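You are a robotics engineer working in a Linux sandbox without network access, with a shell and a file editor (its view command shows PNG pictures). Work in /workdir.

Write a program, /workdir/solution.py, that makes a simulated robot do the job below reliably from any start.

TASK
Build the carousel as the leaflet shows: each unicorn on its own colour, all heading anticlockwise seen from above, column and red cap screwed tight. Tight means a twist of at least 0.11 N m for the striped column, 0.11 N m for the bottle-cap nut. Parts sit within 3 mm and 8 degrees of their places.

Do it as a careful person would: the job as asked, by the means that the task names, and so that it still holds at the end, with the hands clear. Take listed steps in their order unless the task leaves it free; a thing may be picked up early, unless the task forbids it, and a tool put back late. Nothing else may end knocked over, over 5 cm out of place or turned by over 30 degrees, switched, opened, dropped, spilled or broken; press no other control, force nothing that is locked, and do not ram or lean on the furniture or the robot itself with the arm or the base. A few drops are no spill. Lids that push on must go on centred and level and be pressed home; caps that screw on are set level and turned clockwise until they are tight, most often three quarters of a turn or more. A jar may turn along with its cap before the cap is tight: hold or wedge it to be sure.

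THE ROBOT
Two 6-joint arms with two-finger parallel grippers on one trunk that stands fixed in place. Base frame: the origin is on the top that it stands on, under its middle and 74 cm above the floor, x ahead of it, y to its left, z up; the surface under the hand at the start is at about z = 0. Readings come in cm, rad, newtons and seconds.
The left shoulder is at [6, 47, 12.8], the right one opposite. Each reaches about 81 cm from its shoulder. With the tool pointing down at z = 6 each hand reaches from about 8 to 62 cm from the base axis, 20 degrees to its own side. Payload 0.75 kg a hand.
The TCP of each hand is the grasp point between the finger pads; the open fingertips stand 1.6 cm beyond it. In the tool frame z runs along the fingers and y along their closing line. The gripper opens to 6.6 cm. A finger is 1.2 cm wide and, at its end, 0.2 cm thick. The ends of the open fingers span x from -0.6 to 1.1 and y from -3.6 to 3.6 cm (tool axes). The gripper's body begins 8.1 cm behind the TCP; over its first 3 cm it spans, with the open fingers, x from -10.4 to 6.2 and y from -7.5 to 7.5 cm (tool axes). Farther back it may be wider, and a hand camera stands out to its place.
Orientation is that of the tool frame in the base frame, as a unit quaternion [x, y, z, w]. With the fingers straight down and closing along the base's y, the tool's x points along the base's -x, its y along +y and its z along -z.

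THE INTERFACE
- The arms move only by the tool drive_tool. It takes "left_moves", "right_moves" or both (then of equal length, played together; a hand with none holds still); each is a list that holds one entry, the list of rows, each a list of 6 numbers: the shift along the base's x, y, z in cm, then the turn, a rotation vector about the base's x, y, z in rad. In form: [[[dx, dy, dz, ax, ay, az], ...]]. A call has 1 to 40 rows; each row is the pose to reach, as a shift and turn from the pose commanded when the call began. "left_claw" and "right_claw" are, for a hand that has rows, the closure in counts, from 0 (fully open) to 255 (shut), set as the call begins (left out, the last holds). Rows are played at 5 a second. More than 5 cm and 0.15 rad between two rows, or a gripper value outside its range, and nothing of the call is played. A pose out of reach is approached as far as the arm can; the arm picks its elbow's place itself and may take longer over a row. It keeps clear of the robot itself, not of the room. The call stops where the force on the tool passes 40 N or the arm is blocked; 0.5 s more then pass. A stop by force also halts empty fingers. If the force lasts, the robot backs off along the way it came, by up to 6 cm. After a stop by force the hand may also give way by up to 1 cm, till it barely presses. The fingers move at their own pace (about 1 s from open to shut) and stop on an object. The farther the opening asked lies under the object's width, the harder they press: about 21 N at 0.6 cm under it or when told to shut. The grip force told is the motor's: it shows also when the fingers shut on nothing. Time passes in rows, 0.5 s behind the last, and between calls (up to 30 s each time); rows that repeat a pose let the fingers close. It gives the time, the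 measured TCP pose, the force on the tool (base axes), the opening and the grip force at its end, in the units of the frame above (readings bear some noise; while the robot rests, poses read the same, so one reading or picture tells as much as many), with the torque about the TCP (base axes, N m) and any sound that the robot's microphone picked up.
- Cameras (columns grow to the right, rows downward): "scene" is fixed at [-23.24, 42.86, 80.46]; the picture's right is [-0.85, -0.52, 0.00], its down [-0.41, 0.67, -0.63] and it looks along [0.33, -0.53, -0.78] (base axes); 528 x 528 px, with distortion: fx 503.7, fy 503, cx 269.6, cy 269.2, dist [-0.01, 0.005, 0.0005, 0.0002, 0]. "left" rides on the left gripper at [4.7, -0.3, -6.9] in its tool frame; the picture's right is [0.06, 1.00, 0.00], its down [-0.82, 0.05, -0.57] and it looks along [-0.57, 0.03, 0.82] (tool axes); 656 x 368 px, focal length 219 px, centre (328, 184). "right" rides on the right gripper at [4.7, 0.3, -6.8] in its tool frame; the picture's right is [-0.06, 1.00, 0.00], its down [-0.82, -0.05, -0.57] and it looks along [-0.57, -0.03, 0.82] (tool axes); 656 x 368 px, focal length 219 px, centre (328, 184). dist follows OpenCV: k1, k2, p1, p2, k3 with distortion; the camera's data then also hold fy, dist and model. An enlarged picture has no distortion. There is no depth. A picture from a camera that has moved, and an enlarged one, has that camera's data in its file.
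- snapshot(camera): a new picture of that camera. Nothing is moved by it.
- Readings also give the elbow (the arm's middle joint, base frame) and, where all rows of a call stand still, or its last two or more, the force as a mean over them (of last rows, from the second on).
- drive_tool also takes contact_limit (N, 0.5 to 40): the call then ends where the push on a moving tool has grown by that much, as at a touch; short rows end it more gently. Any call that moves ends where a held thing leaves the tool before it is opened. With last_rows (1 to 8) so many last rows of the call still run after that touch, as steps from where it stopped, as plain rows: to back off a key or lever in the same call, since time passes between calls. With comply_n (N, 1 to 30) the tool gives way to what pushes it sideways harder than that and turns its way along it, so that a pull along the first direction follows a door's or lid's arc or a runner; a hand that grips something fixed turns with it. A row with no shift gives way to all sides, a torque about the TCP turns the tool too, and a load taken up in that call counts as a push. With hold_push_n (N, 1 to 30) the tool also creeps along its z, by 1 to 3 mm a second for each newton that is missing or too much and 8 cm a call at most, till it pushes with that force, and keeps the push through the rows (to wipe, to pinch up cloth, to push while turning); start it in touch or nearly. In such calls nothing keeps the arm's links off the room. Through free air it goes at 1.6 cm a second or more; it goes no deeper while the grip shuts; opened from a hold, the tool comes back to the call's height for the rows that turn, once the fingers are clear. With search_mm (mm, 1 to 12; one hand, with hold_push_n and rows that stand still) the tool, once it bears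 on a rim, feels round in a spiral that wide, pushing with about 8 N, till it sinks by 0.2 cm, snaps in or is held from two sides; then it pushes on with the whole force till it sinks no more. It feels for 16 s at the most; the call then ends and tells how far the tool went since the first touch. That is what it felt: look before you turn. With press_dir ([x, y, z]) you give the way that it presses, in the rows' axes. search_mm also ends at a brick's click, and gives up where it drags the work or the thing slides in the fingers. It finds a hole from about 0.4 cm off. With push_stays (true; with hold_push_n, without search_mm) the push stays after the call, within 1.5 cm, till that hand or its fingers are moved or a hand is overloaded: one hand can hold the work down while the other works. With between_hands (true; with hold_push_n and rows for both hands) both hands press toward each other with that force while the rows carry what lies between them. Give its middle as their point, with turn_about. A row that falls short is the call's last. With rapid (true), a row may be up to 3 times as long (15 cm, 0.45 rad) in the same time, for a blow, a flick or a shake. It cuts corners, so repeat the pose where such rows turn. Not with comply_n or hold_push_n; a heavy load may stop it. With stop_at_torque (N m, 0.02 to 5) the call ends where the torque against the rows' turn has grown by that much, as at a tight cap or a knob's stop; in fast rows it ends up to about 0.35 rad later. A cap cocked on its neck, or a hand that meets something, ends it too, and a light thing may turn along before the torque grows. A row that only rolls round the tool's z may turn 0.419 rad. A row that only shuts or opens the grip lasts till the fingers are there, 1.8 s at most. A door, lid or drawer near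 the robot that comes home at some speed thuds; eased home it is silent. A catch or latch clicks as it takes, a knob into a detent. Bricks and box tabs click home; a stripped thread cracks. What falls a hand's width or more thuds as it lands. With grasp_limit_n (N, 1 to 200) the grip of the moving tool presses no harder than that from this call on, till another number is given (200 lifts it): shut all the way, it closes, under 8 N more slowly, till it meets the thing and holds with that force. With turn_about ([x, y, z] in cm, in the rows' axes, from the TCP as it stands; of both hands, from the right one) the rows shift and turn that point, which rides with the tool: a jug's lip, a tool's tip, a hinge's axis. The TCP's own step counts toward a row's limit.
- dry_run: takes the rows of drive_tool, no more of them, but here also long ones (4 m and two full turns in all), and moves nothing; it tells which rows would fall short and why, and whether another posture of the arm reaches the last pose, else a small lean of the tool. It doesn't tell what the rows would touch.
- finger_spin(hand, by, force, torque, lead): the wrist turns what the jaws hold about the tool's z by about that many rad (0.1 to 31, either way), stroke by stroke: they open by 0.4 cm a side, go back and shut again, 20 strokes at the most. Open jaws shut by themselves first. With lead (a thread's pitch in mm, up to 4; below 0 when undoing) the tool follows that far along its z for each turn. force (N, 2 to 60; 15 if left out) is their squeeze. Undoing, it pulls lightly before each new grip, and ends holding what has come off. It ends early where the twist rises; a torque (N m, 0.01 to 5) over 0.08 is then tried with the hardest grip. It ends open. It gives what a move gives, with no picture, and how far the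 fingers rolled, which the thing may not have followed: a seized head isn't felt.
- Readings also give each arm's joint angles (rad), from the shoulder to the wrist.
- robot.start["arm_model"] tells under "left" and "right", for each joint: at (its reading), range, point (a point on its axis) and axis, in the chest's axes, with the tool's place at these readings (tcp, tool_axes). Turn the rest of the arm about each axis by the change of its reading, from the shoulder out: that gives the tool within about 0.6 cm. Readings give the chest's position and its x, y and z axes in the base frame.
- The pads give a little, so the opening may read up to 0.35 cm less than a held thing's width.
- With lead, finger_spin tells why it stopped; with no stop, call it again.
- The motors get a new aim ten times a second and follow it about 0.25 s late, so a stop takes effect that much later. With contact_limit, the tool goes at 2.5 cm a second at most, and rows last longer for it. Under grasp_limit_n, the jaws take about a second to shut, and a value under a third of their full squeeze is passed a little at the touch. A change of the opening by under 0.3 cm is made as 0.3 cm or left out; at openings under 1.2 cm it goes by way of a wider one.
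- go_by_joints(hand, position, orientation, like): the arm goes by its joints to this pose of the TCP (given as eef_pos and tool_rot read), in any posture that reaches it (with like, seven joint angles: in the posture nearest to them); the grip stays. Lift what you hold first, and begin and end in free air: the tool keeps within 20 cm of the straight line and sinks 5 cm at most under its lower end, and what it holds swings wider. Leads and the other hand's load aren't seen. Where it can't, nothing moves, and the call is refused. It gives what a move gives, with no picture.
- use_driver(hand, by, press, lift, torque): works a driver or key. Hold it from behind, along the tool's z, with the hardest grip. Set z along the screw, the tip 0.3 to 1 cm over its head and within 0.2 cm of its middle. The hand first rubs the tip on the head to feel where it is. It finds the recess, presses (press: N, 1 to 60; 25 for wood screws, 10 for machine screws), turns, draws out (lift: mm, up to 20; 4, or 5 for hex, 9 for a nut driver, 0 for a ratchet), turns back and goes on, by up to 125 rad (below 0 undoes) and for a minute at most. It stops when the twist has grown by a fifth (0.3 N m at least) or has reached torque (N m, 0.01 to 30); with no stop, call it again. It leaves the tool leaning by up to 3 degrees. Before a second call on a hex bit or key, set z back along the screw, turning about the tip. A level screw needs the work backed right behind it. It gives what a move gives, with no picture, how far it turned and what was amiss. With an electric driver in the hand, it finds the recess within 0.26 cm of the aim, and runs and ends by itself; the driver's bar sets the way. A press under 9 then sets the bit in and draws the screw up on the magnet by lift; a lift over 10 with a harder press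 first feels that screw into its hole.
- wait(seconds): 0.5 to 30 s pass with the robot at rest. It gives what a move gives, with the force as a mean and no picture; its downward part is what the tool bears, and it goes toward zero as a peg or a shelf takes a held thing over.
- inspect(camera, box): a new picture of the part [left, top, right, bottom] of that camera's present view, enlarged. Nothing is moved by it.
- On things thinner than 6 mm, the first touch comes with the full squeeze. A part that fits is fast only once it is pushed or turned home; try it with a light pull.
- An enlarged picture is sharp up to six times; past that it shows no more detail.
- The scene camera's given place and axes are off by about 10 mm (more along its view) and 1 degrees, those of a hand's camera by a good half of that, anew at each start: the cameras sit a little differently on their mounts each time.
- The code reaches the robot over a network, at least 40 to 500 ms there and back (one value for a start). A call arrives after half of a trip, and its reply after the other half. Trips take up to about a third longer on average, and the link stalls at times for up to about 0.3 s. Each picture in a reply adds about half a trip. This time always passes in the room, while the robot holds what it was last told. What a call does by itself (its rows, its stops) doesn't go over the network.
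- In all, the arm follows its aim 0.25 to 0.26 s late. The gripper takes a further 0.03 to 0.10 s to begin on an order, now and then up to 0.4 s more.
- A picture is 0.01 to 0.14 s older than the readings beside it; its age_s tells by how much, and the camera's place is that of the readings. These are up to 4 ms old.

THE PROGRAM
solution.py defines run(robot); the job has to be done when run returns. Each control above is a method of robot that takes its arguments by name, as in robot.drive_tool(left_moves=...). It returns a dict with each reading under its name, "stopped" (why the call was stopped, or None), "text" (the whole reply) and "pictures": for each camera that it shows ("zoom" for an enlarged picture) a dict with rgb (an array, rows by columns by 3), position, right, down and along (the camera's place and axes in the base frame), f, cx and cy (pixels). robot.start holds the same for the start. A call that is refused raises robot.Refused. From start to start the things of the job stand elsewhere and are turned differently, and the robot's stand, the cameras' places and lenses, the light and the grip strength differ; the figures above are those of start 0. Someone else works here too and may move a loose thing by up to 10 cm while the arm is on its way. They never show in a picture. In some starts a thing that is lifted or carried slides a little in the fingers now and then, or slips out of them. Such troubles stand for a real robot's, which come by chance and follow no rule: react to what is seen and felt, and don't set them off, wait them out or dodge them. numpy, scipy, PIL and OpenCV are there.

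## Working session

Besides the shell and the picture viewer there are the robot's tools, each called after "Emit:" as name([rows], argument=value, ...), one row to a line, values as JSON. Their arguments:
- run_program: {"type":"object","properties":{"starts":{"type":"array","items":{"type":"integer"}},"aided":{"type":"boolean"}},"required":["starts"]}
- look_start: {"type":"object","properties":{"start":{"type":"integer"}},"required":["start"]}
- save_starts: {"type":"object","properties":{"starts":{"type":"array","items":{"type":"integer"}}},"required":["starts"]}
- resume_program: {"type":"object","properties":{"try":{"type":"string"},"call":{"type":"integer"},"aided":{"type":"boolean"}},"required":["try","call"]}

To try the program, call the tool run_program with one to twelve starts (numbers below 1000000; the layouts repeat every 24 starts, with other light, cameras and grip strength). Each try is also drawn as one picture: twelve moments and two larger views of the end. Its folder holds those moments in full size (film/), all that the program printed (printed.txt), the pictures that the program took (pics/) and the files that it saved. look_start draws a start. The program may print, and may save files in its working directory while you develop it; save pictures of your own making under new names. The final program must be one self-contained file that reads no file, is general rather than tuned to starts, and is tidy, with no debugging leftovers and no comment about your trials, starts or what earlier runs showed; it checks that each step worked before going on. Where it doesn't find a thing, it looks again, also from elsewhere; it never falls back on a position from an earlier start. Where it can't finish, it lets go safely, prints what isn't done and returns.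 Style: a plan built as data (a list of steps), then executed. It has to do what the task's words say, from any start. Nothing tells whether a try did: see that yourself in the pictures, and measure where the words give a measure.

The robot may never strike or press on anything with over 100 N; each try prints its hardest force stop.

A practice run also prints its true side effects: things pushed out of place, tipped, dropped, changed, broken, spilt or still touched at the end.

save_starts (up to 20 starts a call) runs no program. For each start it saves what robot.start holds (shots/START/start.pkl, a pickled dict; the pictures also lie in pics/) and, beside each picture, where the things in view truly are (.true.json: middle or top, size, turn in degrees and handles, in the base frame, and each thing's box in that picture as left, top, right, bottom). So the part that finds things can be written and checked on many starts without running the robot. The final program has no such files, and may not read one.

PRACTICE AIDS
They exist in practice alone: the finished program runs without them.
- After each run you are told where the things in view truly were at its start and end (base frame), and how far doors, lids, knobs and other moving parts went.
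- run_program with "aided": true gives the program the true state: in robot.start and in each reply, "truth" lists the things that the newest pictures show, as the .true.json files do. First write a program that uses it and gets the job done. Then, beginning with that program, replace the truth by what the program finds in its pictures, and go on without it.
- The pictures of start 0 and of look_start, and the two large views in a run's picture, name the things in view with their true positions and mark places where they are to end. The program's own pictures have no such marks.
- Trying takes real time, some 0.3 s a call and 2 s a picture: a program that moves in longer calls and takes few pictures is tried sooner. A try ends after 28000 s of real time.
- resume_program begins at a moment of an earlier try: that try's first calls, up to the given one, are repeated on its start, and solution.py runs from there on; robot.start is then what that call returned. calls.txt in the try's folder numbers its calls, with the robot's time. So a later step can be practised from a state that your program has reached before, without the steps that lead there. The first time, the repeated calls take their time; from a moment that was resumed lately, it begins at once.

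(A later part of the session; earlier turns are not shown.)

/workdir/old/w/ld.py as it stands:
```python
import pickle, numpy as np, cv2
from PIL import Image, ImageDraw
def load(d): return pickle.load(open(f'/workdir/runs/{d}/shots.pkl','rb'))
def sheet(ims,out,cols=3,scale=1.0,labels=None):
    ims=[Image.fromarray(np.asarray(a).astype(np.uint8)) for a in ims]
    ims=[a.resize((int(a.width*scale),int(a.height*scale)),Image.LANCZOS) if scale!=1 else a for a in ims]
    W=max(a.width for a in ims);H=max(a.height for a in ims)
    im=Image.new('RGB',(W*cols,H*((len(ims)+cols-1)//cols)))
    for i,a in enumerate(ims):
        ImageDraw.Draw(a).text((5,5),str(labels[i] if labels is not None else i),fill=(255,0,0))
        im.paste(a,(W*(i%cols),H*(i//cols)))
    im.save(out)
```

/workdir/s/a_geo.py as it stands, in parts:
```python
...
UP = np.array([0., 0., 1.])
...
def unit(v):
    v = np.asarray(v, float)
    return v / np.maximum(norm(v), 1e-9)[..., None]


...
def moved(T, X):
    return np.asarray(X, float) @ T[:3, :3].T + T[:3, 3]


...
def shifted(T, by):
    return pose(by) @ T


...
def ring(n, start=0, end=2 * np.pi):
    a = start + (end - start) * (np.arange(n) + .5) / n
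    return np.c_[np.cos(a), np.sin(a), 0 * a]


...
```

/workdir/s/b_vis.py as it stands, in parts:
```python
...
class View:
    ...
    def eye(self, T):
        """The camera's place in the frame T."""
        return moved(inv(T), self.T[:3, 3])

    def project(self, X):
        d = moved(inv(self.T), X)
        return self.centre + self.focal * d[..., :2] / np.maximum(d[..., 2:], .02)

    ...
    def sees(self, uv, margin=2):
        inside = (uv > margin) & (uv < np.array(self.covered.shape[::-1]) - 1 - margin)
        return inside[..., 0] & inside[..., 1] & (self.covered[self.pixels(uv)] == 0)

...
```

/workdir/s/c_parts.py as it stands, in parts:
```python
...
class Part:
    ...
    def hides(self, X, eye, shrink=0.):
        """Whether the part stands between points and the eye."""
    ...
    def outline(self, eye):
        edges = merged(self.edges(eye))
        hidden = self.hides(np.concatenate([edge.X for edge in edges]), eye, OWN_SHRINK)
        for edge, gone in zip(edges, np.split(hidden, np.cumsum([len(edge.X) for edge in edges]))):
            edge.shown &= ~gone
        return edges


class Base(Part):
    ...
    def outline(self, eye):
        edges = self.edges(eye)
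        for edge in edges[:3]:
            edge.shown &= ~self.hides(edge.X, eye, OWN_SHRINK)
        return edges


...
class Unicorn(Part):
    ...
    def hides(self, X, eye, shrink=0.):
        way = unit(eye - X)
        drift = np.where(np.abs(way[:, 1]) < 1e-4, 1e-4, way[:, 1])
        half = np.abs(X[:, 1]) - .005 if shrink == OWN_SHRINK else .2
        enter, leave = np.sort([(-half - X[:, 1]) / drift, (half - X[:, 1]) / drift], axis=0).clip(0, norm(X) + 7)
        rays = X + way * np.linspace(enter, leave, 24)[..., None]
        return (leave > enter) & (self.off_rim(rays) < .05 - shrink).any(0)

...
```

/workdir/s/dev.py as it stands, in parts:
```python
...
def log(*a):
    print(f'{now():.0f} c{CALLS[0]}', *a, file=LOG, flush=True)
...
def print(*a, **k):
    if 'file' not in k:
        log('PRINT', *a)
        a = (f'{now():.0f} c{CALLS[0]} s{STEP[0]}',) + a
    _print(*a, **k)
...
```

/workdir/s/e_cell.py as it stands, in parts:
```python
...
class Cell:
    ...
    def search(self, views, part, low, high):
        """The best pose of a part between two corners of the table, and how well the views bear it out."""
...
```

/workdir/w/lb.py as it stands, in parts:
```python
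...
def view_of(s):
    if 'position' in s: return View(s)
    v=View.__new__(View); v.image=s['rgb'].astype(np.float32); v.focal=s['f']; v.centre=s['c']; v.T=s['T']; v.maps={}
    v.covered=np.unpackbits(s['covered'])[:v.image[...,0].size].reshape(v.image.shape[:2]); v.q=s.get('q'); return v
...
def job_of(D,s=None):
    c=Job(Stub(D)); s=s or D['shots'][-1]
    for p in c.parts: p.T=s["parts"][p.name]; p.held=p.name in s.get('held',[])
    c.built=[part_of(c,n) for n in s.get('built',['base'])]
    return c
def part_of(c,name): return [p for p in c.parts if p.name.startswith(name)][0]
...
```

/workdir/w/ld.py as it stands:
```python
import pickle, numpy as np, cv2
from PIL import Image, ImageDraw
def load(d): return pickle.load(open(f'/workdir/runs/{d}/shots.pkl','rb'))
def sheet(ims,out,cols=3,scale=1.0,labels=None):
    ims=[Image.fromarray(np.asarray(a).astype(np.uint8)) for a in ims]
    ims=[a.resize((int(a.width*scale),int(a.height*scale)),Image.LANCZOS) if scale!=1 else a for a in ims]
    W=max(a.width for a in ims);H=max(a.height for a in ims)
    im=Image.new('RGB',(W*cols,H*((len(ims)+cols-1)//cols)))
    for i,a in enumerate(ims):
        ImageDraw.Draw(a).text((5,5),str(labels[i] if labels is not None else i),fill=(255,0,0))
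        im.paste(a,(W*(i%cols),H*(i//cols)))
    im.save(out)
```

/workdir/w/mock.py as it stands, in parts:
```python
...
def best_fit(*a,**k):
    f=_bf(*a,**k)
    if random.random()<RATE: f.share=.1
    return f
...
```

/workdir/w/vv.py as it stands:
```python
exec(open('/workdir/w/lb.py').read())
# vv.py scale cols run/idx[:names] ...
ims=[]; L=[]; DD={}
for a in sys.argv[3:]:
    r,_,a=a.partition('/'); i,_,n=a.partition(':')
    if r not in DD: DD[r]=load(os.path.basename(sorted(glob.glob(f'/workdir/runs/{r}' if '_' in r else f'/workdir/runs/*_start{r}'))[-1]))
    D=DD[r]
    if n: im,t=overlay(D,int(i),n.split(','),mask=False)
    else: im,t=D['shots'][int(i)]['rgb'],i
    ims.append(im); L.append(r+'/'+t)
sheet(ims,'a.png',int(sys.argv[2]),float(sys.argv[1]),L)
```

```bash
cd /workdir/runs; grep -n -E "take |measure|line_up|insert|settle|==|check_seat|turn_deck" 043_start35/log.txt | sed -n '60,200p' | cut -c1-200
```

```text
151:583 c243 settle n5 [-0.04, 0.07, 0.01] [0.1, 0.1, -0.2]
152:583 c243 line_up 
153:588 c244 insert [0.04, 0.16, 0.16] [0.1, -0.1, 0.1] F [-0.5, 5.2, -2.0] M [-0.13, -0.07, -0.03] open 0.2
154:598 c246 turn_deck deck [18.91, -3.23, 4.3] yaw 117.2 tilt [-0.2, -0.1] F [2.5, -5.3, 1.2] M [0.16, 0.1, -0.07] open 0.2
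157:612 c251 check_seat pink unicorn 4x[#57 sh 0.63 sup 101 d [0.02, 0.01, 0.07] [0.8, 0.3, 0.6]] [16.61, 1.9, 4.9] yaw -154.3 tilt [-0.1, -0.4] TRUE [16.4, 2.0, 8.3] -153.0 0 base TRUE [18.8, -3.1, 3
158:612 c251 == third unicorn on its colour
161:631 c257 settle n1 [0.08, -0.18, 0.12] [-0.4, -0.1, 0.0]
163:634 c259 settle n1 [0.04, 0.05, 0.1] [-0.0, 0.0, -0.0]
164:636 c260 take left purple unicorn grip [2.25, 0.0, 4.52] [-0.45, 0.0, -0.89] F [-0.4, -4.2, 0.8] M [0.32, -0.05, 0.07] open 0.2
165:648 c264 settle n1 [0.04, 0.05, 0.16] [-0.3, 0.0, 0.2]
169:653 c267 measure 7x[#60,61 sh 0.60 sup 128 d [-0.04, -0.01, 0.22] [-0.0, 0.5, 0.0]] off [0.35, -0.2, 2.4] [0.2, 0.6, -0.9]
170:662 c270 settle n3 [-0.02, -0.06, 0.04] [-0.1, 0.3, 0.2]
173:662 c272 measure 7x[#62,63 sh 0.54 sup 117 d [0.01, -0.01, 0.0] [-0.0, -0.0, 0.0]] off [0.01, -0.04, 1.84] [-0.1, 0.2, 0.1]
174:666 c273 settle n1 [0.03, -0.01, 0.02] [-0.1, 0.1, 0.2]
175:666 c273 line_up 
176:671 c274 insert [0.03, -0.01, 0.03] [0.1, -0.1, 0.0] F [1.6, -8.9, 1.3] M [0.3, 0.1, 0.17] open 0.2
177:679 c276 turn_deck deck [18.82, -3.12, 4.28] yaw 71.7 tilt [-0.2, -0.3] F [-1.1, 3.9, -2.1] M [-0.03, 0.05, 0.02] open 0.2
180:693 c281 check_seat purple unicorn 1x[#64 sh 0.66 sup 131 d [0.03, -0.01, 0.03] [-3.8, -0.0, -2.7]] [24.48, -3.12, 4.65] yaw 92.5 tilt [-0.3, 0.2] TRUE [24.3, -2.5, 8.3] 90.0 4 base TRUE [18.8, -3
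181:693 c281 == fourth unicorn on its colour
184:706 c286 settle n1 [0.02, -0.17, 0.08] [-0.4, 0.1, 0.0]
186:709 c288 settle n1 [-0.01, -0.04, 0.13] [-0.1, -0.1, 0.2]
187:710 c289 take left yellow unicorn grip [-1.52, 0.0, 4.61] [0.45, 0.0, -0.89] F [-0.1, 1.0, -0.9] M [-0.02, 0.1, 0.03] open 0.2
188:724 c293 settle n1 [0.01, -0.07, 0.16] [-0.5, 0.1, 0.2]
192:735 c297 measure 1x[#67,68 sh 0.69 sup 151 d [-0.09, 0.0, 0.2] [-0.1, 0.6, -0.1]] off [0.08, -0.27, 2.04] [-0.0, -0.8, -0.6]
193:741 c299 settle n2 [-0.03, -0.03, -0.01] [-0.0, -0.0, -0.0]
194:741 c299 line_up 
195:746 c300 insert [0.02, 0.04, 0.13] [0.0, 0.1, 0.0] F [0.3, -22.1, 3.1] M [0.38, -0.09, 0.11] open 0.2
196:759 c303 turn_deck deck [18.84, -3.12, 4.32] yaw 60.4 tilt [0.2, 0.1] F [0.7, -19.8, 3.0] M [0.4, 0.08, 0.13] open 0.2
199:770 c308 check_seat yellow unicorn 1x[#69 sh 0.69 sup 116 d [-0.03, 0.01, 0.05] [0.5, -0.4, 1.1]] [15.24, 0.87, 4.64] yaw -139.3 tilt [-0.3, 0.1] TRUE [15.1, 1.2, 8.3] -138.0 0 base TRUE [18.8, -3
200:770 c308 == fifth unicorn on its colour
203:782 c313 settle n1 [0.0, 0.01, 0.11] [-0.0, -0.0, -0.2]
205:785 c315 settle n1 [0.05, -0.1, 0.09] [-0.2, 0.0, -0.0]
206:787 c316 take left blue unicorn grip [2.37, -0.0, 4.47] [-0.46, -0.0, -0.89] F [-1.4, -5.1, 2.1] M [0.37, -0.03, -0.05] open 0.2
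207:802 c320 settle n1 [-0.02, 0.01, -0.02] [-0.1, 0.1, 0.0]
211:807 c323 measure 1x[#72,73 sh 0.70 sup 273 d [0.06, -0.01, 0.04] [0.0, 1.0, -0.2]] off [-0.01, -0.26, 2.24] [-0.8, 0.7, -0.5]
212:812 c325 settle n2 [0.01, -0.05, -0.16] [-0.1, 0.2, 0.1]
213:812 c325 line_up 
216:819 c329 measure 1x[#74,75 sh 0.68 sup 261 d [0.01, -0.01, 0.02] [0.0, 0.0, -0.2]] off [0.02, -0.08, 2.64] [-0.4, -0.2, -0.7]
217:822 c330 settle n1 [-0.02, -0.07, 0.12] [-0.2, -0.1, -0.2]
220:822 c332 measure 1x[#76,77 sh 0.69 sup 270 d [-0.01, -0.01, -0.01] [0.0, 0.0, -0.2]] off [-0.03, -0.09, 2.01] [-0.3, -0.1, -0.2]
221:825 c333 settle n1 [-0.01, 0.09, 0.13] [0.2, -0.0, 0.1]
222:825 c333 line_up 
225:833 c337 measure 1x[#78,79 sh 0.69 sup 264 d [-0.0, -0.02, -0.01] [0.1, 0.0, -0.2]] off [-0.02, 0.02, 2.41] [-0.2, 0.1, -0.1]
226:844 c341 settle n4 [0.01, -0.01, 0.06] [0.1, -0.2, -0.0]
227:844 c341 line_up 
228:849 c342 insert [0.01, -0.11, 0.6] [-0.3, -0.1, -0.1] F [-0.9, 32.1, -5.0] M [-0.32, 0.12, -0.24] open 0.2
231:864 c348 check_seat blue unicorn 1x[#80 sh 0.83 sup 223 d [0.0, 0.01, 0.02] [-4.0, -0.9, -0.9]] [19.37, -9.0, 4.72] yaw 5.1 tilt [-0.2, -0.0] TRUE [19.3, -8.4, 8.3] 6.0 5 base TRUE [18.8, -3.1, 3.
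232:864 c348 == canopy on the column
235:871 c352 settle n1 [-0.07, 0.02, 0.13] [0.2, -0.3, -0.1]
237:874 c354 settle n1 [-0.02, -0.01, 0.05] [0.1, -0.2, 0.3]
238:876 c355 take right canopy grip [1.42, 0.0, 5.05] [-0.26, -0.0, -0.97] F [-0.1, -1.2, 1.7] M [-0.01, 0.09, 0.03] open 2.57
241:887 c360 settle n1 [0.01, 0.05, -0.34] [-0.3, 0.1, -0.0]
244:891 c362 measure 1x[#85 sh 0.70 sup 84 d [-0.12, -0.1, 0.02] [0.1, -0.1, -0.0]] off [0.11, 0.11, 6.32] [-0.6, 0.0, 105.1]
245:894 c363 settle n1 [0.04, 0.02, -0.17] [-0.2, -0.2, 0.1]
246:894 c363 line_up 
247:901 c365 insert [-0.07, -0.04, 0.13] [-0.2, -0.1, 105.2] F [0.4, 1.8, 0.4] M [-0.2, 0.13, 0.01] open 2.54
250:914 c370 check_seat canopy 1x[#86 sh 0.72 sup 144 d [-0.02, -0.02, 0.06] [-0.3, -0.1, -0.0]] [18.88, -3.43, 13.36] yaw -0.3 tilt [-0.4, 0.1] TRUE [18.7, -3.2, 15.6] 84.0 0 base TRUE [18.8, -3.1, 3
251:914 c370 == cap on the stud
254:926 c375 settle n1 [-0.02, -0.12, 0.13] [-0.3, -0.1, -0.0]
256:931 c378 settle n2 [-0.03, -0.0, -0.0] [0.2, 0.2, -0.1]
257:933 c379 take left cap grip [0.56, 0.0, 1.92] [-0.26, 0.0, -0.97] F [0.6, -0.9, 0.1] M [-0.22, -0.08, -0.13] open 2.94
260:944 c384 settle n1 [-0.11, -0.09, -0.18] [0.2, 0.0, -0.1]
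264:950 c387 measure 1x[#91,92 sh 0.81 sup 72 d [-0.09, 0.03, 0.15] [-0.6, -1.4, 0.2]] off [0.2, -0.34, 1.71] [-1.0, -1.2, 14.9]
265:952 c388 settle n1 [0.01, 0.01, 0.14] [-0.1, -0.0, 0.2]
268:952 c390 measure 1x[#93,94 sh 0.85 sup 76 d [-0.01, 0.01, 0.01] [-0.0, 0.2, -0.0]] off [-0.01, 0.0, 1.54] [0.1, 0.1, 15.2]
269:958 c392 settle n2 [0.06, -0.03, -0.15] [-0.2, 0.1, 0.2]
270:958 c392 line_up 
271:961 c393 insert [0.06, 0.02, 0.39] [-0.3, -0.0, 14.8] F [2.2, -6.4, 2.5] M [-0.26, 0.01, -0.02] open 2.94
274:978 c399 check_seat cap 1x[#95 sh 0.75 sup 55 d [0.05, 0.03, 0.04] [0.7, 2.4, 0.0]] [18.77, -3.36, 18.48] yaw -90.3 tilt [0.4, -0.6] TRUE [18.8, -3.1, 19.1] -157.0 0 base TRUE [18.8, -3.1, 3.8] -2
275:978 c399 == cap screwed tight
277:987 c403 settle n1 [-0.06, 0.01, -0.14] [-0.2, 0.1, -0.2]
279:992 c406 settle n2 [0.04, -0.06, 0.17] [0.1, -0.3, -0.1]
280:994 c407 take right cap grip [0.33, -0.0, 2.13] [0.0, -0.0, -1.0] F [5.2, 13.9, 10.3] M [-0.47, 0.0, -0.02] open 2.94
283:1019 c416 settle n2 [0.08, 0.03, -0.06] [-0.1, 0.1, -0.2]
287:1044 c426 settle n2 [0.06, -0.08, 0.24] [0.4, -0.1, -0.0]
291:1067 c435 settle n1 [-0.01, -0.06, -0.18] [-0.2, 0.0, -0.3]
295:1089 c444 settle n1 [-0.0, 0.01, 0.02] [0.1, 0.0, -0.1]
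299:1111 c453 settle n1 [-0.03, 0.02, 0.24] [0.1, -0.1, -0.1]
303:1133 c462 settle n1 [-0.05, 0.08, -0.14] [-0.1, 0.0, 0.2]
307:1155 c471 settle n1 [0.03, -0.04, -0.07] [-0.0, -0.0, 0.1]
311:1179 c480 settle n1 [-0.02, 0.02, -0.04] [-0.1, 0.1, 0.2]
315:1201 c489 settle n1 [-0.0, -0.04, 0.0] [-0.1, 0.1, -0.1]
317:1206 c492 STOPPED right ['carry_out', 'carry_out', 'screw', 'spin', 'command'] stopped in row 3 (right hand): the torque grew by the amount asked; the commanded pose is now the measured one F [-6.
320:1213 c498 settle n1 [0.07, 0.07, -0.14] [-0.1, -0.0, -0.1]
325:1242 c515 check_seat cap 1x[#108 sh 0.73 sup 54 d [0.0, 0.02, 0.02] [-1.3, -0.6, -0.0]] [21.35, -3.91, 17.95] yaw -105.3 tilt [-0.4, -0.2] TRUE [21.3, -3.8, 18.7] -179.0 0 base TRUE [21.3, -3.8, 3
326:1242 c515 == hands clear
```

```bash
cd /workdir/runs; ls 043_start27; head -c 600 043_start27/calls.txt; grep -h -E "refit.*unicorn" 043_*/log.txt | grep -o "sh [0-9.]*" | sort | uniq -c | tr '\n' ' '; echo; grep -E "refit FAILED" 043_*/log.txt | cut -c1-200; cat ../w/f1.py; cat ../w/mock.py
```

```text
calls.txt
film
film.png
log.txt
pics
printed.txt
shots.pkl
solution.py
1 0.8 s go_by_joints
2 4.5 s drive_tool
3 5.4 s go_by_joints
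4 9.2 s drive_tool
5 9.4 s snapshot
6 11.0 s drive_tool
7 11.2 s inspect
8 13.0 s drive_tool
9 13.3 s inspect
10 15.9 s drive_tool
11 18.8 s drive_tool
12 19.0 s snapshot
13 21.5 s drive_tool
14 21.7 s inspect
15 25.1 s drive_tool
16 25.3 s inspect
17 29.7 s drive_tool
18 29.9 s inspect
19 35.9 s drive_tool
20 37.8 s drive_tool
21 38.0 s inspect
22 43.5 s drive_tool
23 43.7 s inspect
24 47.0 s drive_tool
25 47.1 s snapshot
26 49.0 s drive_tool
27 49.1 s inspect
28 50.8 s drive_tool
29 51.0 s inspect
30 53.6 s drive_tool
31 56.5 s dri      1 sh 0.15       2 sh 0.43       1 sh 0.44       1 sh 0.46       3 sh 0.48       3 sh 0.49       1 sh 0.51       1 sh 0.52       1 sh 0.54       1 sh 0.57       3 sh 0.59       3 sh 0.60       5 sh 0.61       1 sh 0.62       2 sh 0.63       4 sh 0.64       2 sh 0.65       2 sh 0.66       1 sh 0.67       4 sh 0.68       2 sh 0.69       5 sh 0.70       5 sh 0.71       8 sh 0.72       6 sh 0.73       5 sh 0.74       5 sh 0.75       8 sh 0.76       3 sh 0.77       4 sh 0.78       3 sh 0.79       2 sh 0.80       2 sh 0.81       2 sh 0.83       1 sh 0.84       1 sh 0.85       1 sh 0.86 
043_start25/log.txt:511 c206 refit FAILED the green unicorn is not where it was 7x[#50 sh 0.44 sup 62 d [-0.04, 0.0, 0.17] [0.1, 0.1, -0.2]]
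043_start25/log.txt:545 c222 refit FAILED the green unicorn is not where it was 7x[#55 sh 0.51 sup 73 d [0.01, 0.01, 0.17] [0.0, 0.1, -0.1]]
043_start25/log.txt:578 c238 refit FAILED the green unicorn is not where it was 7x[#60 sh 0.43 sup 61 d [0.0, 0.0, 0.15] [0.1, 0.1, -0.1]]
043_start25/log.txt:615 c255 refit FAILED the green unicorn is not where it was 7x[#65 sh 0.43 sup 60 d [-0.02, 0.02, 0.12] [0.1, -0.0, 0.1]]
043_start25/log.txt:649 c271 refit FAILED the green unicorn is not where it was 7x[#70 sh 0.48 sup 68 d [0.02, -0.0, 0.18] [0.1, 0.1, -0.1]]
043_start27/log.txt:837 c365 refit FAILED the cap is not where it was 7x[#85 sh 0.00 sup 0 d [0.0, 0.0, 0.0] [-0.0, 0.0, 0.0]]
043_start41/log.txt:692 c308 refit FAILED the blue unicorn is not where it was 7x[#74 sh 0.15 sup 27 d [-0.06, 0.01, 0.11] [0.0, 0.5, 2.7]]
043_start47/log.txt:617 c273 refit FAILED the purple unicorn is not where it was 7x[#68 sh 0.46 sup 92 d [0.18, 0.28, -0.12] [0.1, -0.3, -0.5]]
043_start47/log.txt:649 c289 refit FAILED the purple unicorn is not where it was 7x[#72 sh 0.49 sup 96 d [0.22, 0.26, -0.13] [0.5, -0.4, -0.5]]
043_start47/log.txt:686 c307 refit FAILED the purple unicorn is not where it was 7x[#77 sh 0.48 sup 94 d [0.22, 0.2, -0.14] [-0.1, -0.2, -0.3]]
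043_start47/log.txt:724 c325 refit FAILED the purple unicorn is not where it was 7x[#82 sh 0.49 sup 98 d [0.22, 0.24, -0.08] [-0.1, -0.1, -0.2]]
043_start47/log.txt:762 c343 refit FAILED the purple unicorn is not where it was 7x[#87 sh 0.48 sup 94 d [0.19, 0.21, -0.13] [-0.1, -0.1, -0.0]]
exec(open('/workdir/w/lb.py').read())
import json,time
class R:
    def __init__(s,k): s.start=pickle.load(open(f'/workdir/shots/{k}/start.pkl','rb'))
def layout(k):
    c=Job(R(k)); L={}
    for f in glob.glob(f'/workdir/shots/{k}/**/*.true.json',recursive=True):
        D=json.load(open(f))
        for x in (D if isinstance(D,list) else D.get('things',D)): L[x['name']]=x
    L=list(L.values())
    for p in c.parts:
        try: p.T=true_pose(L,p)[0]
        except IndexError: p.T=None
    for a in c.arms:
        q=a.solve(c.rest_pose(a)); j=np.zeros(7); j[JOINTS]=q
        a.readings[a.side+'_joint angles']=j; a.readings[a.side+'_eef_pos']=a.chain(q)[0][:3,3]; a.readings[a.side+'_elbow']=a.shoulder+[0,0,30]
    return c
if __name__=='__main__':
  for k in map(int,sys.argv[1:]):
    c=layout(k)
    if any(u.T is None for u in c.unicorns): print(k,'missing'); continue
    arm=c.arms[int(c.unicorns[0].place[1]<0)]
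    if k==0: print(arm.limits)
    c.column.T=c.seat(c.column); c.spacer.T=c.seat(c.spacer); c.deck.T=c.seat(c.deck)
    P=[(y,p) for y in (0,180) for p in (-35,-27,-20,20,27,35)]
    print(k,'base',r2(c.base.place[:2]),'dist',r2(norm((c.base.place-arm.shoulder)[:2]),1), 'heading',round(arm.heading(c.base.place)))
    for u in c.unicorns:
        room=c.gauge(arm,u.width+1.6,[u],False)
        print('  pick %-7s'%u.colour,r2(u.place[:2],0),round(yaw_of(u.T)),' '.join('%4.1f'%min(room(u.T@u.grasp(*g)),room(raised(u.T@u.grasp(*g),3))) if arm.solve(u.T@u.grasp(*g)) is not None else '   -' for g in P))
    u=c.unicorns[0]; was=u.T
    for d in range(0,360,30):
        c.deck.T=c.base.T@yawed(d+arm.heading(c.base.place)-yaw_of(c.base.T),c.deck.level*UP)
        for v in c.unicorns: v.T=c.seat(v)
        room=c.gauge(arm,u.width+1.2,[u],False); out=[]
        for g in P:
            T=u.T@u.grasp(*g); q=arm.solve(raised(T,2.7))
            out.append('        -' if q is None or arm.solve(T,q) is None else '%4.1f/%4.2f'%(room(T),q[2]))
        print('  slot at %3d'%d,' '.join(out))
"""logic test: ideal robot, ideal sight"""
import os,sys,pickle,glob,json,random
k=int(sys.argv[1]); RATE=float(sys.argv[2]) if len(sys.argv)>2 else 0
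os.makedirs(f'/workdir/w/mock/{k}',exist_ok=True); os.chdir(f'/workdir/w/mock/{k}')
for f in sorted(glob.glob('/workdir/s/[a-z]_*.py')): exec(compile(open(f).read(),f,'exec'))
random.seed(k)
L={}
for f in glob.glob(f'/workdir/shots/{k}/**/*.true.json',recursive=True):
    D=json.load(open(f))
    for x in (D if isinstance(D,list) else D.get('things',D)): L[x['name']]=x
TN={'spacer':'spacer','cap':'nut','deck':'carousel deck','canopy':'striped canopy','column':'column','base':'carousel base'}
def true_pose(part):
    t=[x for n,x in L.items() if (TN.get(part.name) or part.colour+' carousel') in n]
    if not t: print('layout incomplete',part.name); os._exit(0)
    t=t[0]; return yawed(t['yaw']-90*(part.name=='deck'),np.array(t['centre'])-[0,0,t['size'][2]/2])
class Mock:
    class Refused(Exception): pass
    def __init__(s):
        s.start=pickle.load(open(f'/workdir/shots/{k}/start.pkl','rb')); s.r={a:b for a,b in s.start.items() if a not in('pictures','truth')}
        s.arms={h:Arm(s,s.r,h) for h in('left','right')}; s.cmd={h:a.q for h,a in s.arms.items()}; s.turned=0
        for a in s.arms.values(): a.limits=np.array(s.start['arm_model'][a.side]['range'])[JOINTS]
    def rest(s,h):
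        a=s.arms[h]; q=s.cmd[h]+a.droop(s.cmd[h])[0]; j=np.zeros(7); j[JOINTS]=q; T=a.chain(q)[0]
        s.r[h+'_joint angles']=j.tolist(); s.r[h+'_eef_pos']=T[:3,3].tolist()
        M=np.eye(4)
        for i in range(2):
            p,R=moved(M,a.pivots[i]),cv2.Rodrigues(M[:3,:3]@a.axes[i]*(q[i]-a.zero[i]))[0]; M=pose(p-R@p,R)@M
        s.r[h+'_elbow']=moved(M,a.pivots[2]).tolist()
    def reply(s,dt,**m):
        s.r['time']+=dt; return dict(dict(s.r,stopped=None,text='',pictures={}),**m)
    def go_by_joints(s,hand,position,orientation,like):
        a=s.arms[hand]; q=a.solve(pose(position,Rotation.from_quat(orientation).as_matrix()),np.array(like)[JOINTS]); s.cmd[hand]=s.cmd[hand] if q is None else q; s.rest(hand); return s.reply(1)
    def drive_tool(s,stop_at_torque=None,**k):
        h='left' if 'left_moves' in k else 'right'; a=s.arms[h]; rows=np.array(k[h+'_moves'][0]); T0=P=a.chain(s.cmd[h])[0]; stop=None
        Ts=[pose(T0[:3,3]+r[:3],pose(turn=r[3:])[:3,:3]@T0[:3,:3]) for r in rows]
        for A,B in zip([T0]+Ts,Ts):
            g=gap_to(A,B); roll=abs(unit(g[3:])@A[:3,2])>.999
            if norm(g[:3])>5 or norm(g[3:])>(.419 if roll else .15): raise s.Refused(f'row too long {g}')
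        if stop_at_torque:
            s.turned+=1
            if s.turned%2==0: Ts=Ts[:len(Ts)//2]; stop='torque'
        for T in Ts:
            q=a.solve(T,s.cmd[h])
            if q is None: print('row out of reach',r2(s.cmd[h]),[f.name for f in traceback.extract_stack()[-9:-4]]); continue
            s.cmd[h]=q
        s.rest(h)
        if h+'_claw' in k:
            o=6.6*(1-k[h+'_claw']/255); tool=a.tool
            near=[p for p in CELL[0].parts if p.T is not None and p.distance(moved(inv(p.T),moved(tool,[[.3,0,1]])))[0]<.3]
            s.r[h+'_opening']=round(max([o]+[p.width-.1 for p in near]),2)
        s.r[h+'_wrist_torque']=(-.25*a.tool[:3,2]).tolist()
        return s.reply(len(Ts)*.2+.8,stopped=stop)
    def snapshot(s,camera,box=None):
        a=s.arms[camera]; T=a.tool@a.lens.T
        p=dict(rgb=np.full((368,656,3),100,np.uint8),f=219,cx=328,cy=184,position=T[:3,3],right=T[:3,0],down=T[:3,1],along=T[:3,2])
        return s.reply(.5,pictures={camera:p,'zoom':p})
    inspect=snapshot
class Fit:
    def __init__(s,views,outline,guess,slack,reach=.6):
        for v in views: outline(v.eye(guess))
        s.T,s.share,s.support,s.sought,s.merit,s.spread=guess,.9,100,110,90,np.zeros(6)+.01
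_bf=best_fit
def best_fit(*a,**k):
    f=_bf(*a,**k)
    if random.random()<RATE: f.share=.1
    return f
def _search(self,views,part,low,high):
    T=part.T if part.T is not None else true_pose(part)
    return (.8,.8,T) if (T[:2,3]>low).all() and (T[:2,3]<high).all() else (0,0,None)
Cell.search=_search
def _fb(self,view):
    f=Fit([],None,true_pose(self.base),None); return f
Cell.find_base=_fb
Arm.find_mount=lambda s:1.
if os.path.exists('/workdir/w/mock_more.py'): exec(open('/workdir/w/mock_more.py').read())
exec(compile(open('/workdir/s/dev.py').read(),'/workdir/s/dev.py','exec'))
def save(r): pass
run(Mock())
```

```bash
cd /workdir/w; python3 vv.py 1 2 25/49:green 25/50:green 47/67:purple 47/68:purple 41/74:blue 25/50
```

```text
(no output)
```

View /workdir/w/a.png

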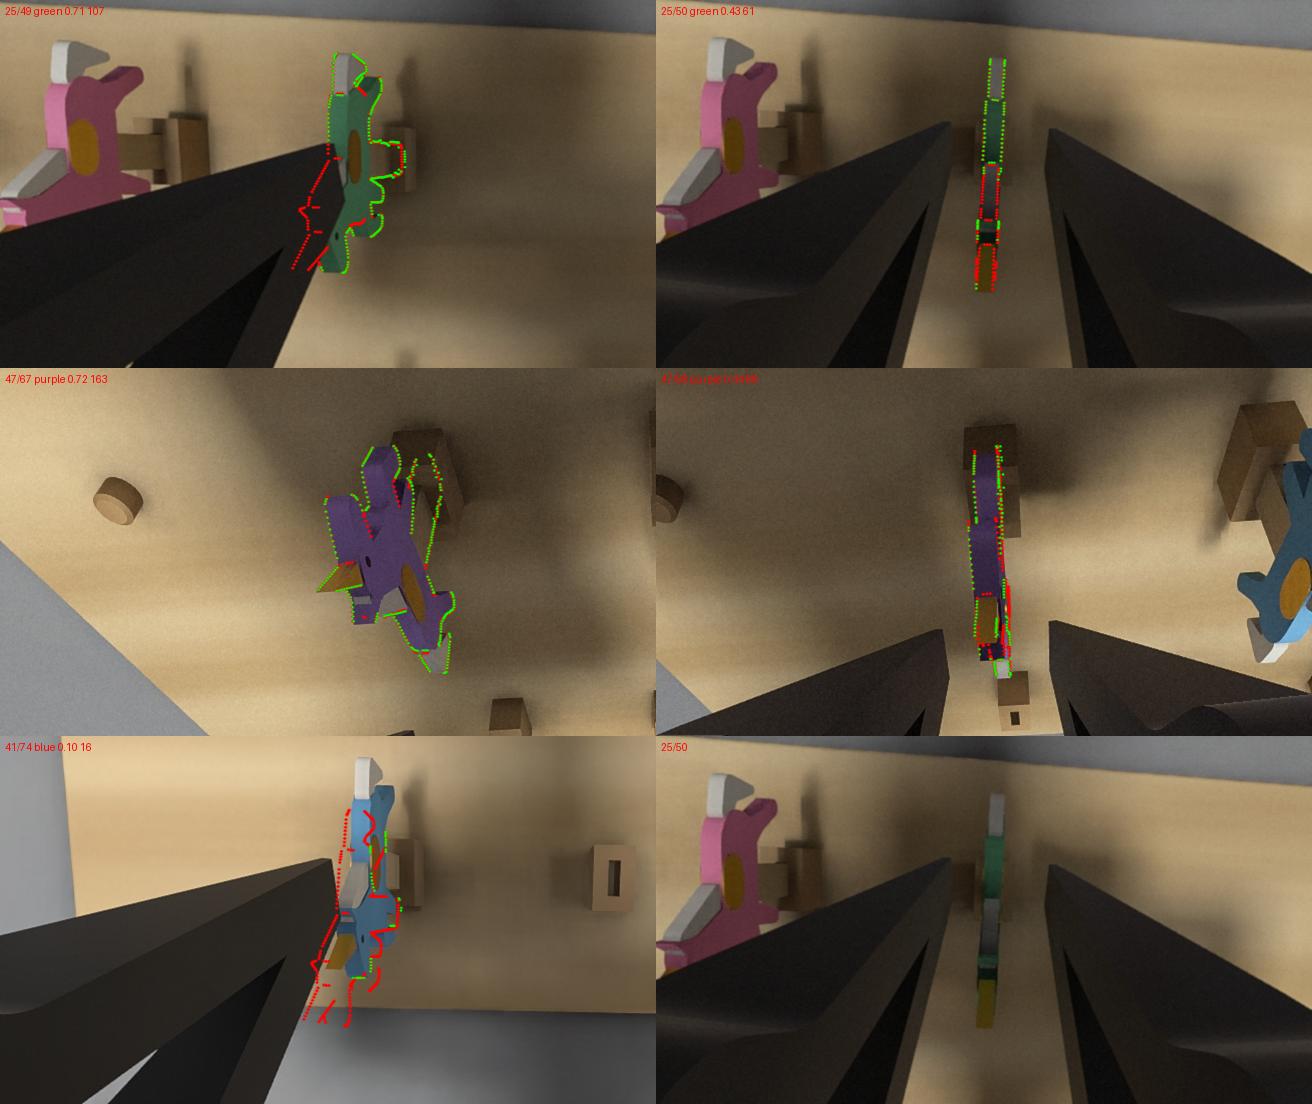

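```bash
cd /workdir/w; cat > rf.py <<'E'
exec(open('/workdir/w/lb.py').read())
import re
def refits(pat,what='unicorn'):
    for d in sorted(glob.glob(f'/workdir/runs/{pat}')):
        D=load(os.path.basename(d))
        for l in open(d+'/log.txt'):
            m=re.search(r'refit (?:FAILED the )?([a-z ]*?)(?: is not where it was)? \d+x\[#(\d+) sh ([\d.]+)',l)
            if m and what in m[1]: yield d[-2:],D,int(m[2]),m[1],float(m[3])
def refit_of(D,i,name,reach=.7):
    s=D['shots'][i]; c=job_of(D,s); v=view_of(s); p=part_of(c,name)
    starts=[shifted(p.T,reach*way) for way in (0*UP,.6*UP,-.6*UP,*ring(4)*.8)]
    return c,v,p,best_fit([v],c.outline([p],p.T),starts,(.8*reach,p.slack),reach,.7)
if __name__=='__main__':
    C={'horn':[],'mane':[],'coat':[]}; B=[]
    for k,D,i,name,sh in refits('043_*'):
        if sh<.4: continue
        c,v,p,f=refit_of(D,i,name)
        for key,X in (('horn',[(1.75,0,6.3),(1.85,0,6.6)]),('mane',[(.45,0,5.7),(.2,0,5.3),(-2,0,4.55)])):
            uv=v.project(moved(f.T,X)); ok=v.sees(uv)
            hid=p.hides(np.array(X)+.3*unit(v.eye(f.T)-X),v.eye(f.T),.1)
            for u in uv[ok&~hid]:
                x,y=u.round().astype(int); rgb=v.image[y-1:y+2,x-1:x+2].mean((0,1))
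                C[key].append(cv2.cvtColor(rgb[None,None].astype(np.float32),cv2.COLOR_RGB2HSV)[0,0])
    for key in ('horn','mane'):
        print(key,len(C[key])); print(np.percentile(C[key],[2,5,10,25,50,75,90,95,98],axis=0).T.round(2))
E
time python3 rf.py
```

```text
horn 183
[[ 28.86  30.18  32.29  35.5   39.82  42.36  46.69  47.59  48.88]
 [  0.63   0.65   0.69   0.76   0.8    0.84   0.88   0.91   0.94]
 [ 65.14  68.57  70.62  75.72  88.56 106.28 126.67 135.93 144.34]]
mane 230
[[1.7090e+01 2.1180e+01 2.4400e+01 2.8970e+01 3.3900e+01 3.7920e+01
  4.2150e+01 4.6530e+01 5.0300e+01]
 [5.0000e-02 6.0000e-02 6.0000e-02 7.0000e-02 8.0000e-02 9.0000e-02
  1.2000e-01 1.6000e-01 1.8000e-01]
 [5.0840e+01 5.5670e+01 6.0290e+01 7.5420e+01 1.0317e+02 1.4944e+02
  1.7848e+02 1.9341e+02 2.1509e+02]]
real	0m29.730s
user	0m29.425s
sys	0m0.398s
```

```bash
cd /workdir/runs; grep -n -B6 -A3 "PRINT Trouble" 043_start44/log.txt | head -30 | cut -c1-200; grep -n -B12 -A1 "carousel is not" 043_start30/log.txt | cut -c1-200|head -16;  grep -n -B22 -A1 "carousel is not" 043_start46/log.txt | cut -c1-200 | head -26; grep -n -B6 -A14 "fingers missed" 043_start30/log.txt | cut -c1-250 | head -30
```

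```text
246-773 c354 settle n3 [-0.11, 0.0, 0.0] [0.0, 0.0, 0.0]
247-773 c354 line_up 
248-780 c356 insert [-0.09, -0.1, 0.21] [-0.4, -0.5, 60.1] F [1.4, 4.7, 4.5] M [-0.31, 0.13, -0.03] open 2.57
249-789 c360 watch [14.9, 5.7, 22.1] [0.38, -0.67, -0.64]
250-789 c361 register False 5x[#86 sh 0.35 sup 6 d [-0.01, -0.02, 0.04] [0.0, 0.0, 0.0]]
251-789 c361 check_seat FAILED the carousel is not where it was 
252:789 c361 PRINT Trouble: the carousel is not where it was.
253-789 c361 == recover
254-798 c366 search canopy 1 [0.82, 0.58] [18.26, -1.83, 13.27] yaw 0.0 tilt [-0.1, -0.2] 
255-802 c367 watch [20.7, 5.9, 21.4] [-0.2, -0.73, -0.65]
256-802 c368 register False 5x[#88 sh 0.34 sup 16 d [-0.15, 0.16, -0.1] [0.0, -0.0, -0.0]]
257-802 c368 check_seat FAILED the carousel is not where it was 
258:802 c368 PRINT Trouble: the carousel is not where it was.
259-802 c368 == recover
260-814 c374 search canopy 1 [0.8, 0.57] [18.21, -1.82, 13.26] yaw 0.0 tilt [-0.1, -0.2] 
261-818 c375 watch [20.8, 5.9, 21.4] [-0.21, -0.73, -0.65]
262-818 c376 register False 5x[#90 sh 0.36 sup 19 d [-0.12, 0.14, -0.08] [0.2, -0.0, -0.2]]
263-818 c376 check_seat FAILED the carousel is not where it was 
264:818 c376 PRINT Trouble: the carousel is not where it was.
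265-818 c376 == recover
266-829 c382 search canopy 1 [0.81, 0.58] [18.23, -1.87, 13.25] yaw 0.0 tilt [-0.1, -0.2] 
267-834 c383 watch [20.9, 5.9, 21.4] [-0.2, -0.73, -0.65]
268-834 c384 register False 5x[#92 sh 0.36 sup 22 d [-0.13, 0.08, -0.17] [0.1, -0.0, 0.0]]
269-834 c384 check_seat FAILED the carousel is not where it was 
270:834 c384 PRINT Trouble: the carousel is not where it was.
271-834 c384 == recover
272-845 c390 search canopy 1 [0.81, 0.56] [18.23, -1.84, 13.25] yaw 0.0 tilt [-0.1, -0.3] 
273-850 c391 watch [20.9, 5.9, 21.4] [-0.2, -0.73, -0.65]
274-850 c392 register False 5x[#94 sh 0.35 sup 19 d [-0.09, 0.15, -0.08] [0.1, -0.1, -0.1]]
275-850 c392 check_seat FAILED the carousel is not where it was 
111-402 c185 spin False -2.8
112-407 c188 refit column 1x[#50 sh 0.84 sup 121 d [-0.23, -0.03, 0.04] [0.2, 0.9, -0.0]]
113-408 c189 settle n1 [0.04, -0.01, 0.03] [-0.0, -0.1, -0.1]
114-410 c190 regrip [20.17, -2.81, 6.53] yaw -0.0 tilt [0.0, -0.0] TRUE [19.7, -2.6, 12.7] 108.0 0
115-414 c192 STOPPED left ['carry_out', 'carry_out', 'screw', 'spin', 'command'] stopped in row 5 (left hand): the torque grew by the amount asked; the commanded pose is now the measured one F [0.6, -
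116-416 c194 spin True 2.26
117-419 c197 refit column 1x[#51 sh 0.83 sup 120 d [0.09, -0.08, 0.01] [-0.1, 0.4, -0.0]]
118-420 c198 settle n1 [0.02, -0.04, -0.17] [-0.1, 0.1, 0.0]
119-422 c199 regrip [20.19, -2.83, 6.53] yaw -0.0 tilt [-0.0, 0.0] TRUE [19.7, -2.7, 12.7] 78.0 0
120-427 c203 wring 0.23
121-442 c208 watch [20.7, -12.0, 19.7] [0.05, 0.76, -0.64]
122-442 c209 register False 5x[#52 sh 0.29 sup 63 d [0.01, 0.29, -0.09] [0.1, -0.2, -0.1]]
123:442 c209 check_seat FAILED the carousel is not where it was 
124:442 c209 PRINT Trouble: the carousel is not where it was.
125-442 c209 == recover
106-364 c166 settle n1 [-0.13, 0.01, -0.04] [0.0, -0.1, 0.1]
107-366 c167 regrip [19.02, -3.6, 6.87] yaw -0.0 tilt [-0.1, 0.0] TRUE [19.0, -3.1, 13.1] 14.0 0
108-378 c171 spin False -2.8
109-383 c174 refit column 1x[#47 sh 0.83 sup 121 d [-0.21, 0.02, 0.02] [0.1, 0.5, -0.0]]
110-385 c175 settle n1 [0.05, 0.0, -0.09] [-0.0, 0.0, 0.0]
111-387 c176 regrip [19.11, -3.59, 6.76] yaw -0.0 tilt [0.1, -0.0] TRUE [19.1, -3.2, 13.0] 54.0 0
112-399 c180 spin False -2.79
113-404 c183 refit column 1x[#48 sh 0.83 sup 121 d [-0.15, -0.12, 0.05] [-0.6, 0.3, 0.0]]
114-405 c184 settle n1 [0.0, 0.07, -0.12] [0.2, 0.0, -0.1]
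115-407 c185 regrip [19.13, -3.67, 6.65] yaw -0.0 tilt [0.1, -0.0] TRUE [19.1, -3.2, 12.8] 94.0 0
116-419 c189 spin False -2.79
117-424 c192 refit column 1x[#49 sh 0.84 sup 124 d [-0.17, -0.05, 0.01] [-0.0, 0.3, -0.0]]
118-426 c193 settle n1 [0.03, -0.02, 0.2] [0.0, 0.0, 0.1]
119-428 c194 regrip [19.0, -3.94, 6.51] yaw -0.0 tilt [0.0, -0.0] TRUE [19.0, -3.5, 12.7] 134.0 0
120-430 c196 STOPPED left ['carry_out', 'carry_out', 'screw', 'spin', 'command'] stopped in row 3 (left hand): the torque grew by the amount asked; the commanded pose is now the measured one F [-1.6, 
121-432 c198 spin True 2.55
122-435 c201 refit column 1x[#50 sh 0.88 sup 135 d [0.01, -0.08, 0.07] [-0.4, 0.4, -0.0]]
123-437 c202 settle n1 [0.11, -0.02, -0.02] [-0.2, 0.0, -0.3]
124-439 c203 regrip [19.01, -3.96, 6.56] yaw -0.0 tilt [0.1, -0.0] TRUE [19.0, -3.5, 12.7] 123.0 0
125-450 c213 wring 0.23
126-464 c218 watch [19.1, -13.1, 19.8] [0.03, 0.77, -0.64]
127-464 c219 register False 5x[#51 sh 0.17 sup 33 d [0.14, 0.28, -0.02] [-0.1, -0.4, -0.0]]
128:464 c219 check_seat FAILED the carousel is not where it was 
129:464 c219 PRINT Trouble: the carousel is not where it was.
130-464 c219 == recover
280-923 c418 == cap on the stud
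281-923 c418 choose 3.0 left cap
282-926 c420 refit cap 1x[#100 sh 0.91 sup 62 d [0.36, 0.0, 0.32] [-0.9, -3.0, -0.1]]
283-932 c423 settle n2 [-0.04, -0.05, 0.24] [0.3, 0.6, 0.5]
284-932 c424 refit cap 1x[#101 sh 0.94 sup 68 d [0.02, 0.05, -0.02] [-0.8, -0.0, -0.0]]
285-937 c429 settle n5 [-0.18, -0.07, 1.69] [1.1, 0.6, 0.3]
286:940 c430 take FAILED the fingers missed the cap 
287:940 c430 PRINT Trouble: the fingers missed the cap.
288-940 c430 == recover
289-940 c430 REFUSED go_by_joints the left arm refused: it found no way there; nothing moved
290-945 c433 REFUSED drive_tool the left arm refused: row 1 steps farther than a row can; nothing moved
291-945 c433 travel FAILED the left arm refused: row 1 steps farther than a row can; nothing moved 
292-945 c433 PRINT Trouble: the left arm refused: row 1 steps farther than a row can; nothing moved.
293-945 c433 == recover
294-955 c439 search canopy 1 [0.5, 0.39] [19.96, -1.92, 13.71] yaw -0.0 tilt [0.1, -0.8] 
295-960 c441 search cap 1 [0.78, 0.75] [16.47, 34.12, 0.7] yaw 0.0 tilt [-1.5, -0.5] 
296-960 c441 choose 2.9 left cap
297-965 c443 refit cap 1x[#104 sh 0.90 sup 58 d [0.55, -0.22, -0.25] [-0.2, 2.5, 0.0]]
298-971 c446 settle n2 [0.04, -0.05, -0.03] [0.0, -0.2, 0.2]
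299-971 c447 refit cap 1x[#105 sh 0.95 sup 70 d [0.11, -0.0, -0.12] [-0.6, -2.2, -0.0]]
300-973 c448 settle n1 [-0.12, 0.03, -0.0] [-0.0, 0.1, -0.1]
301-975 c449 take left cap grip [0.64, 0.0, 1.89] [-0.26, -0.0, -0.97] F [1.5, 1.5, 4.5] M [-0.06, 0.16, -0.03] open 2.93
```

```bash
cd /workdir/w; python3 vv.py 1 2 44/86:deck,column,base,canopy 44/88 30/52:base,deck 46/51:base,deck 30/101:cap 30/100:cap; sed -n 262,283p ../runs/043_start30/log.txt | cut -c1-220
```

```text
881 c398 refit canopy 1x[#94 sh 0.75 sup 112 d [-0.01, 0.01, -0.0] [-0.0, -0.0, -0.0]]
883 c399 settle n1 [-0.07, 0.02, -0.02] [-0.1, 0.0, 0.1]
885 c400 take right canopy grip [1.39, -0.0, 5.0] [-0.26, 0.0, -0.97] F [2.4, 1.8, 0.5] M [-0.26, 0.11, -0.07] open 2.39
888 c402 check_load 1x[#95 sh 0.72 sup 81 d [-0.06, -0.02, -0.01] [0.1, -0.5, -0.0]] part [20.73, -24.72, 5.46] yaw 0.3 tilt [-0.7, -0.3] TRUE [20.5, -24.8, 7.8] 98.0 0
894 c404 check_load 1x[#96 sh 0.69 sup 79 d [0.08, -0.03, 0.28] [0.4, 0.1, -0.1]] part [20.26, -2.43, 19.87] yaw 33.9 tilt [-0.0, 0.6] TRUE [19.7, -2.3, 22.2] 131.0 1
896 c405 settle n1 [-0.07, 0.13, -0.22] [-0.4, -0.0, 0.1]
900 c406 watch [13.8, 9.4, 23.3] [0.41, -0.69, -0.6]
900 c407 register True 1x[#97 sh 0.76 sup 205 d [0.05, 0.01, 0.03] [0.4, -0.6, 2.0]]
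900 c407 measure 1x[#97 sh 0.61 sup 60 d [-0.33, 0.05, 0.14] [-0.2, 0.9, 0.1]] off [0.06, 0.4, 6.36] [-1.6, -0.1, -75.0]
904 c409 settle n2 [0.04, -0.01, 0.01] [0.0, 0.1, 0.1]
904 c410 register True 1x[#98 sh 0.78 sup 209 d [0.07, -0.02, -0.01] [0.4, -0.6, 2.0]]
904 c410 measure 1x[#98 sh 0.62 sup 60 d [-0.06, 0.12, -0.03] [-0.0, 0.0, 0.0]] off [-0.05, 0.09, 6.28] [-0.3, 0.2, -74.9]
906 c411 settle n1 [-0.04, 0.01, -0.02] [0.1, 0.0, 0.1]
906 c411 line_up 
913 c413 insert [0.01, 0.13, 0.29] [0.3, 0.3, -75.1] F [1.2, 8.6, 4.7] M [-0.27, 0.17, -0.05] open 2.39
923 c417 watch [20.6, 14.5, 24.2] [0.02, -0.76, -0.65]
923 c418 register True 1x[#99 sh 0.75 sup 142 d [-0.02, -0.23, 0.06] [-0.3, -0.7, 0.8]]
923 c418 check_seat canopy 1x[#99 sh 0.84 sup 168 d [-0.01, 0.01, 0.09] [-0.2, 0.1, -0.0]] [20.25, -2.65, 13.27] yaw 34.6 tilt [-0.5, 0.3] TRUE [19.7, -2.6, 15.6] 131.0 0 base TRUE [19.6, -2.6, 3.8] 19.0 0
923 c418 == cap on the stud
923 c418 choose 3.0 left cap
926 c420 refit cap 1x[#100 sh 0.91 sup 62 d [0.36, 0.0, 0.32] [-0.9, -3.0, -0.1]]
932 c423 settle n2 [-0.04, -0.05, 0.24] [0.3, 0.6, 0.5]
```

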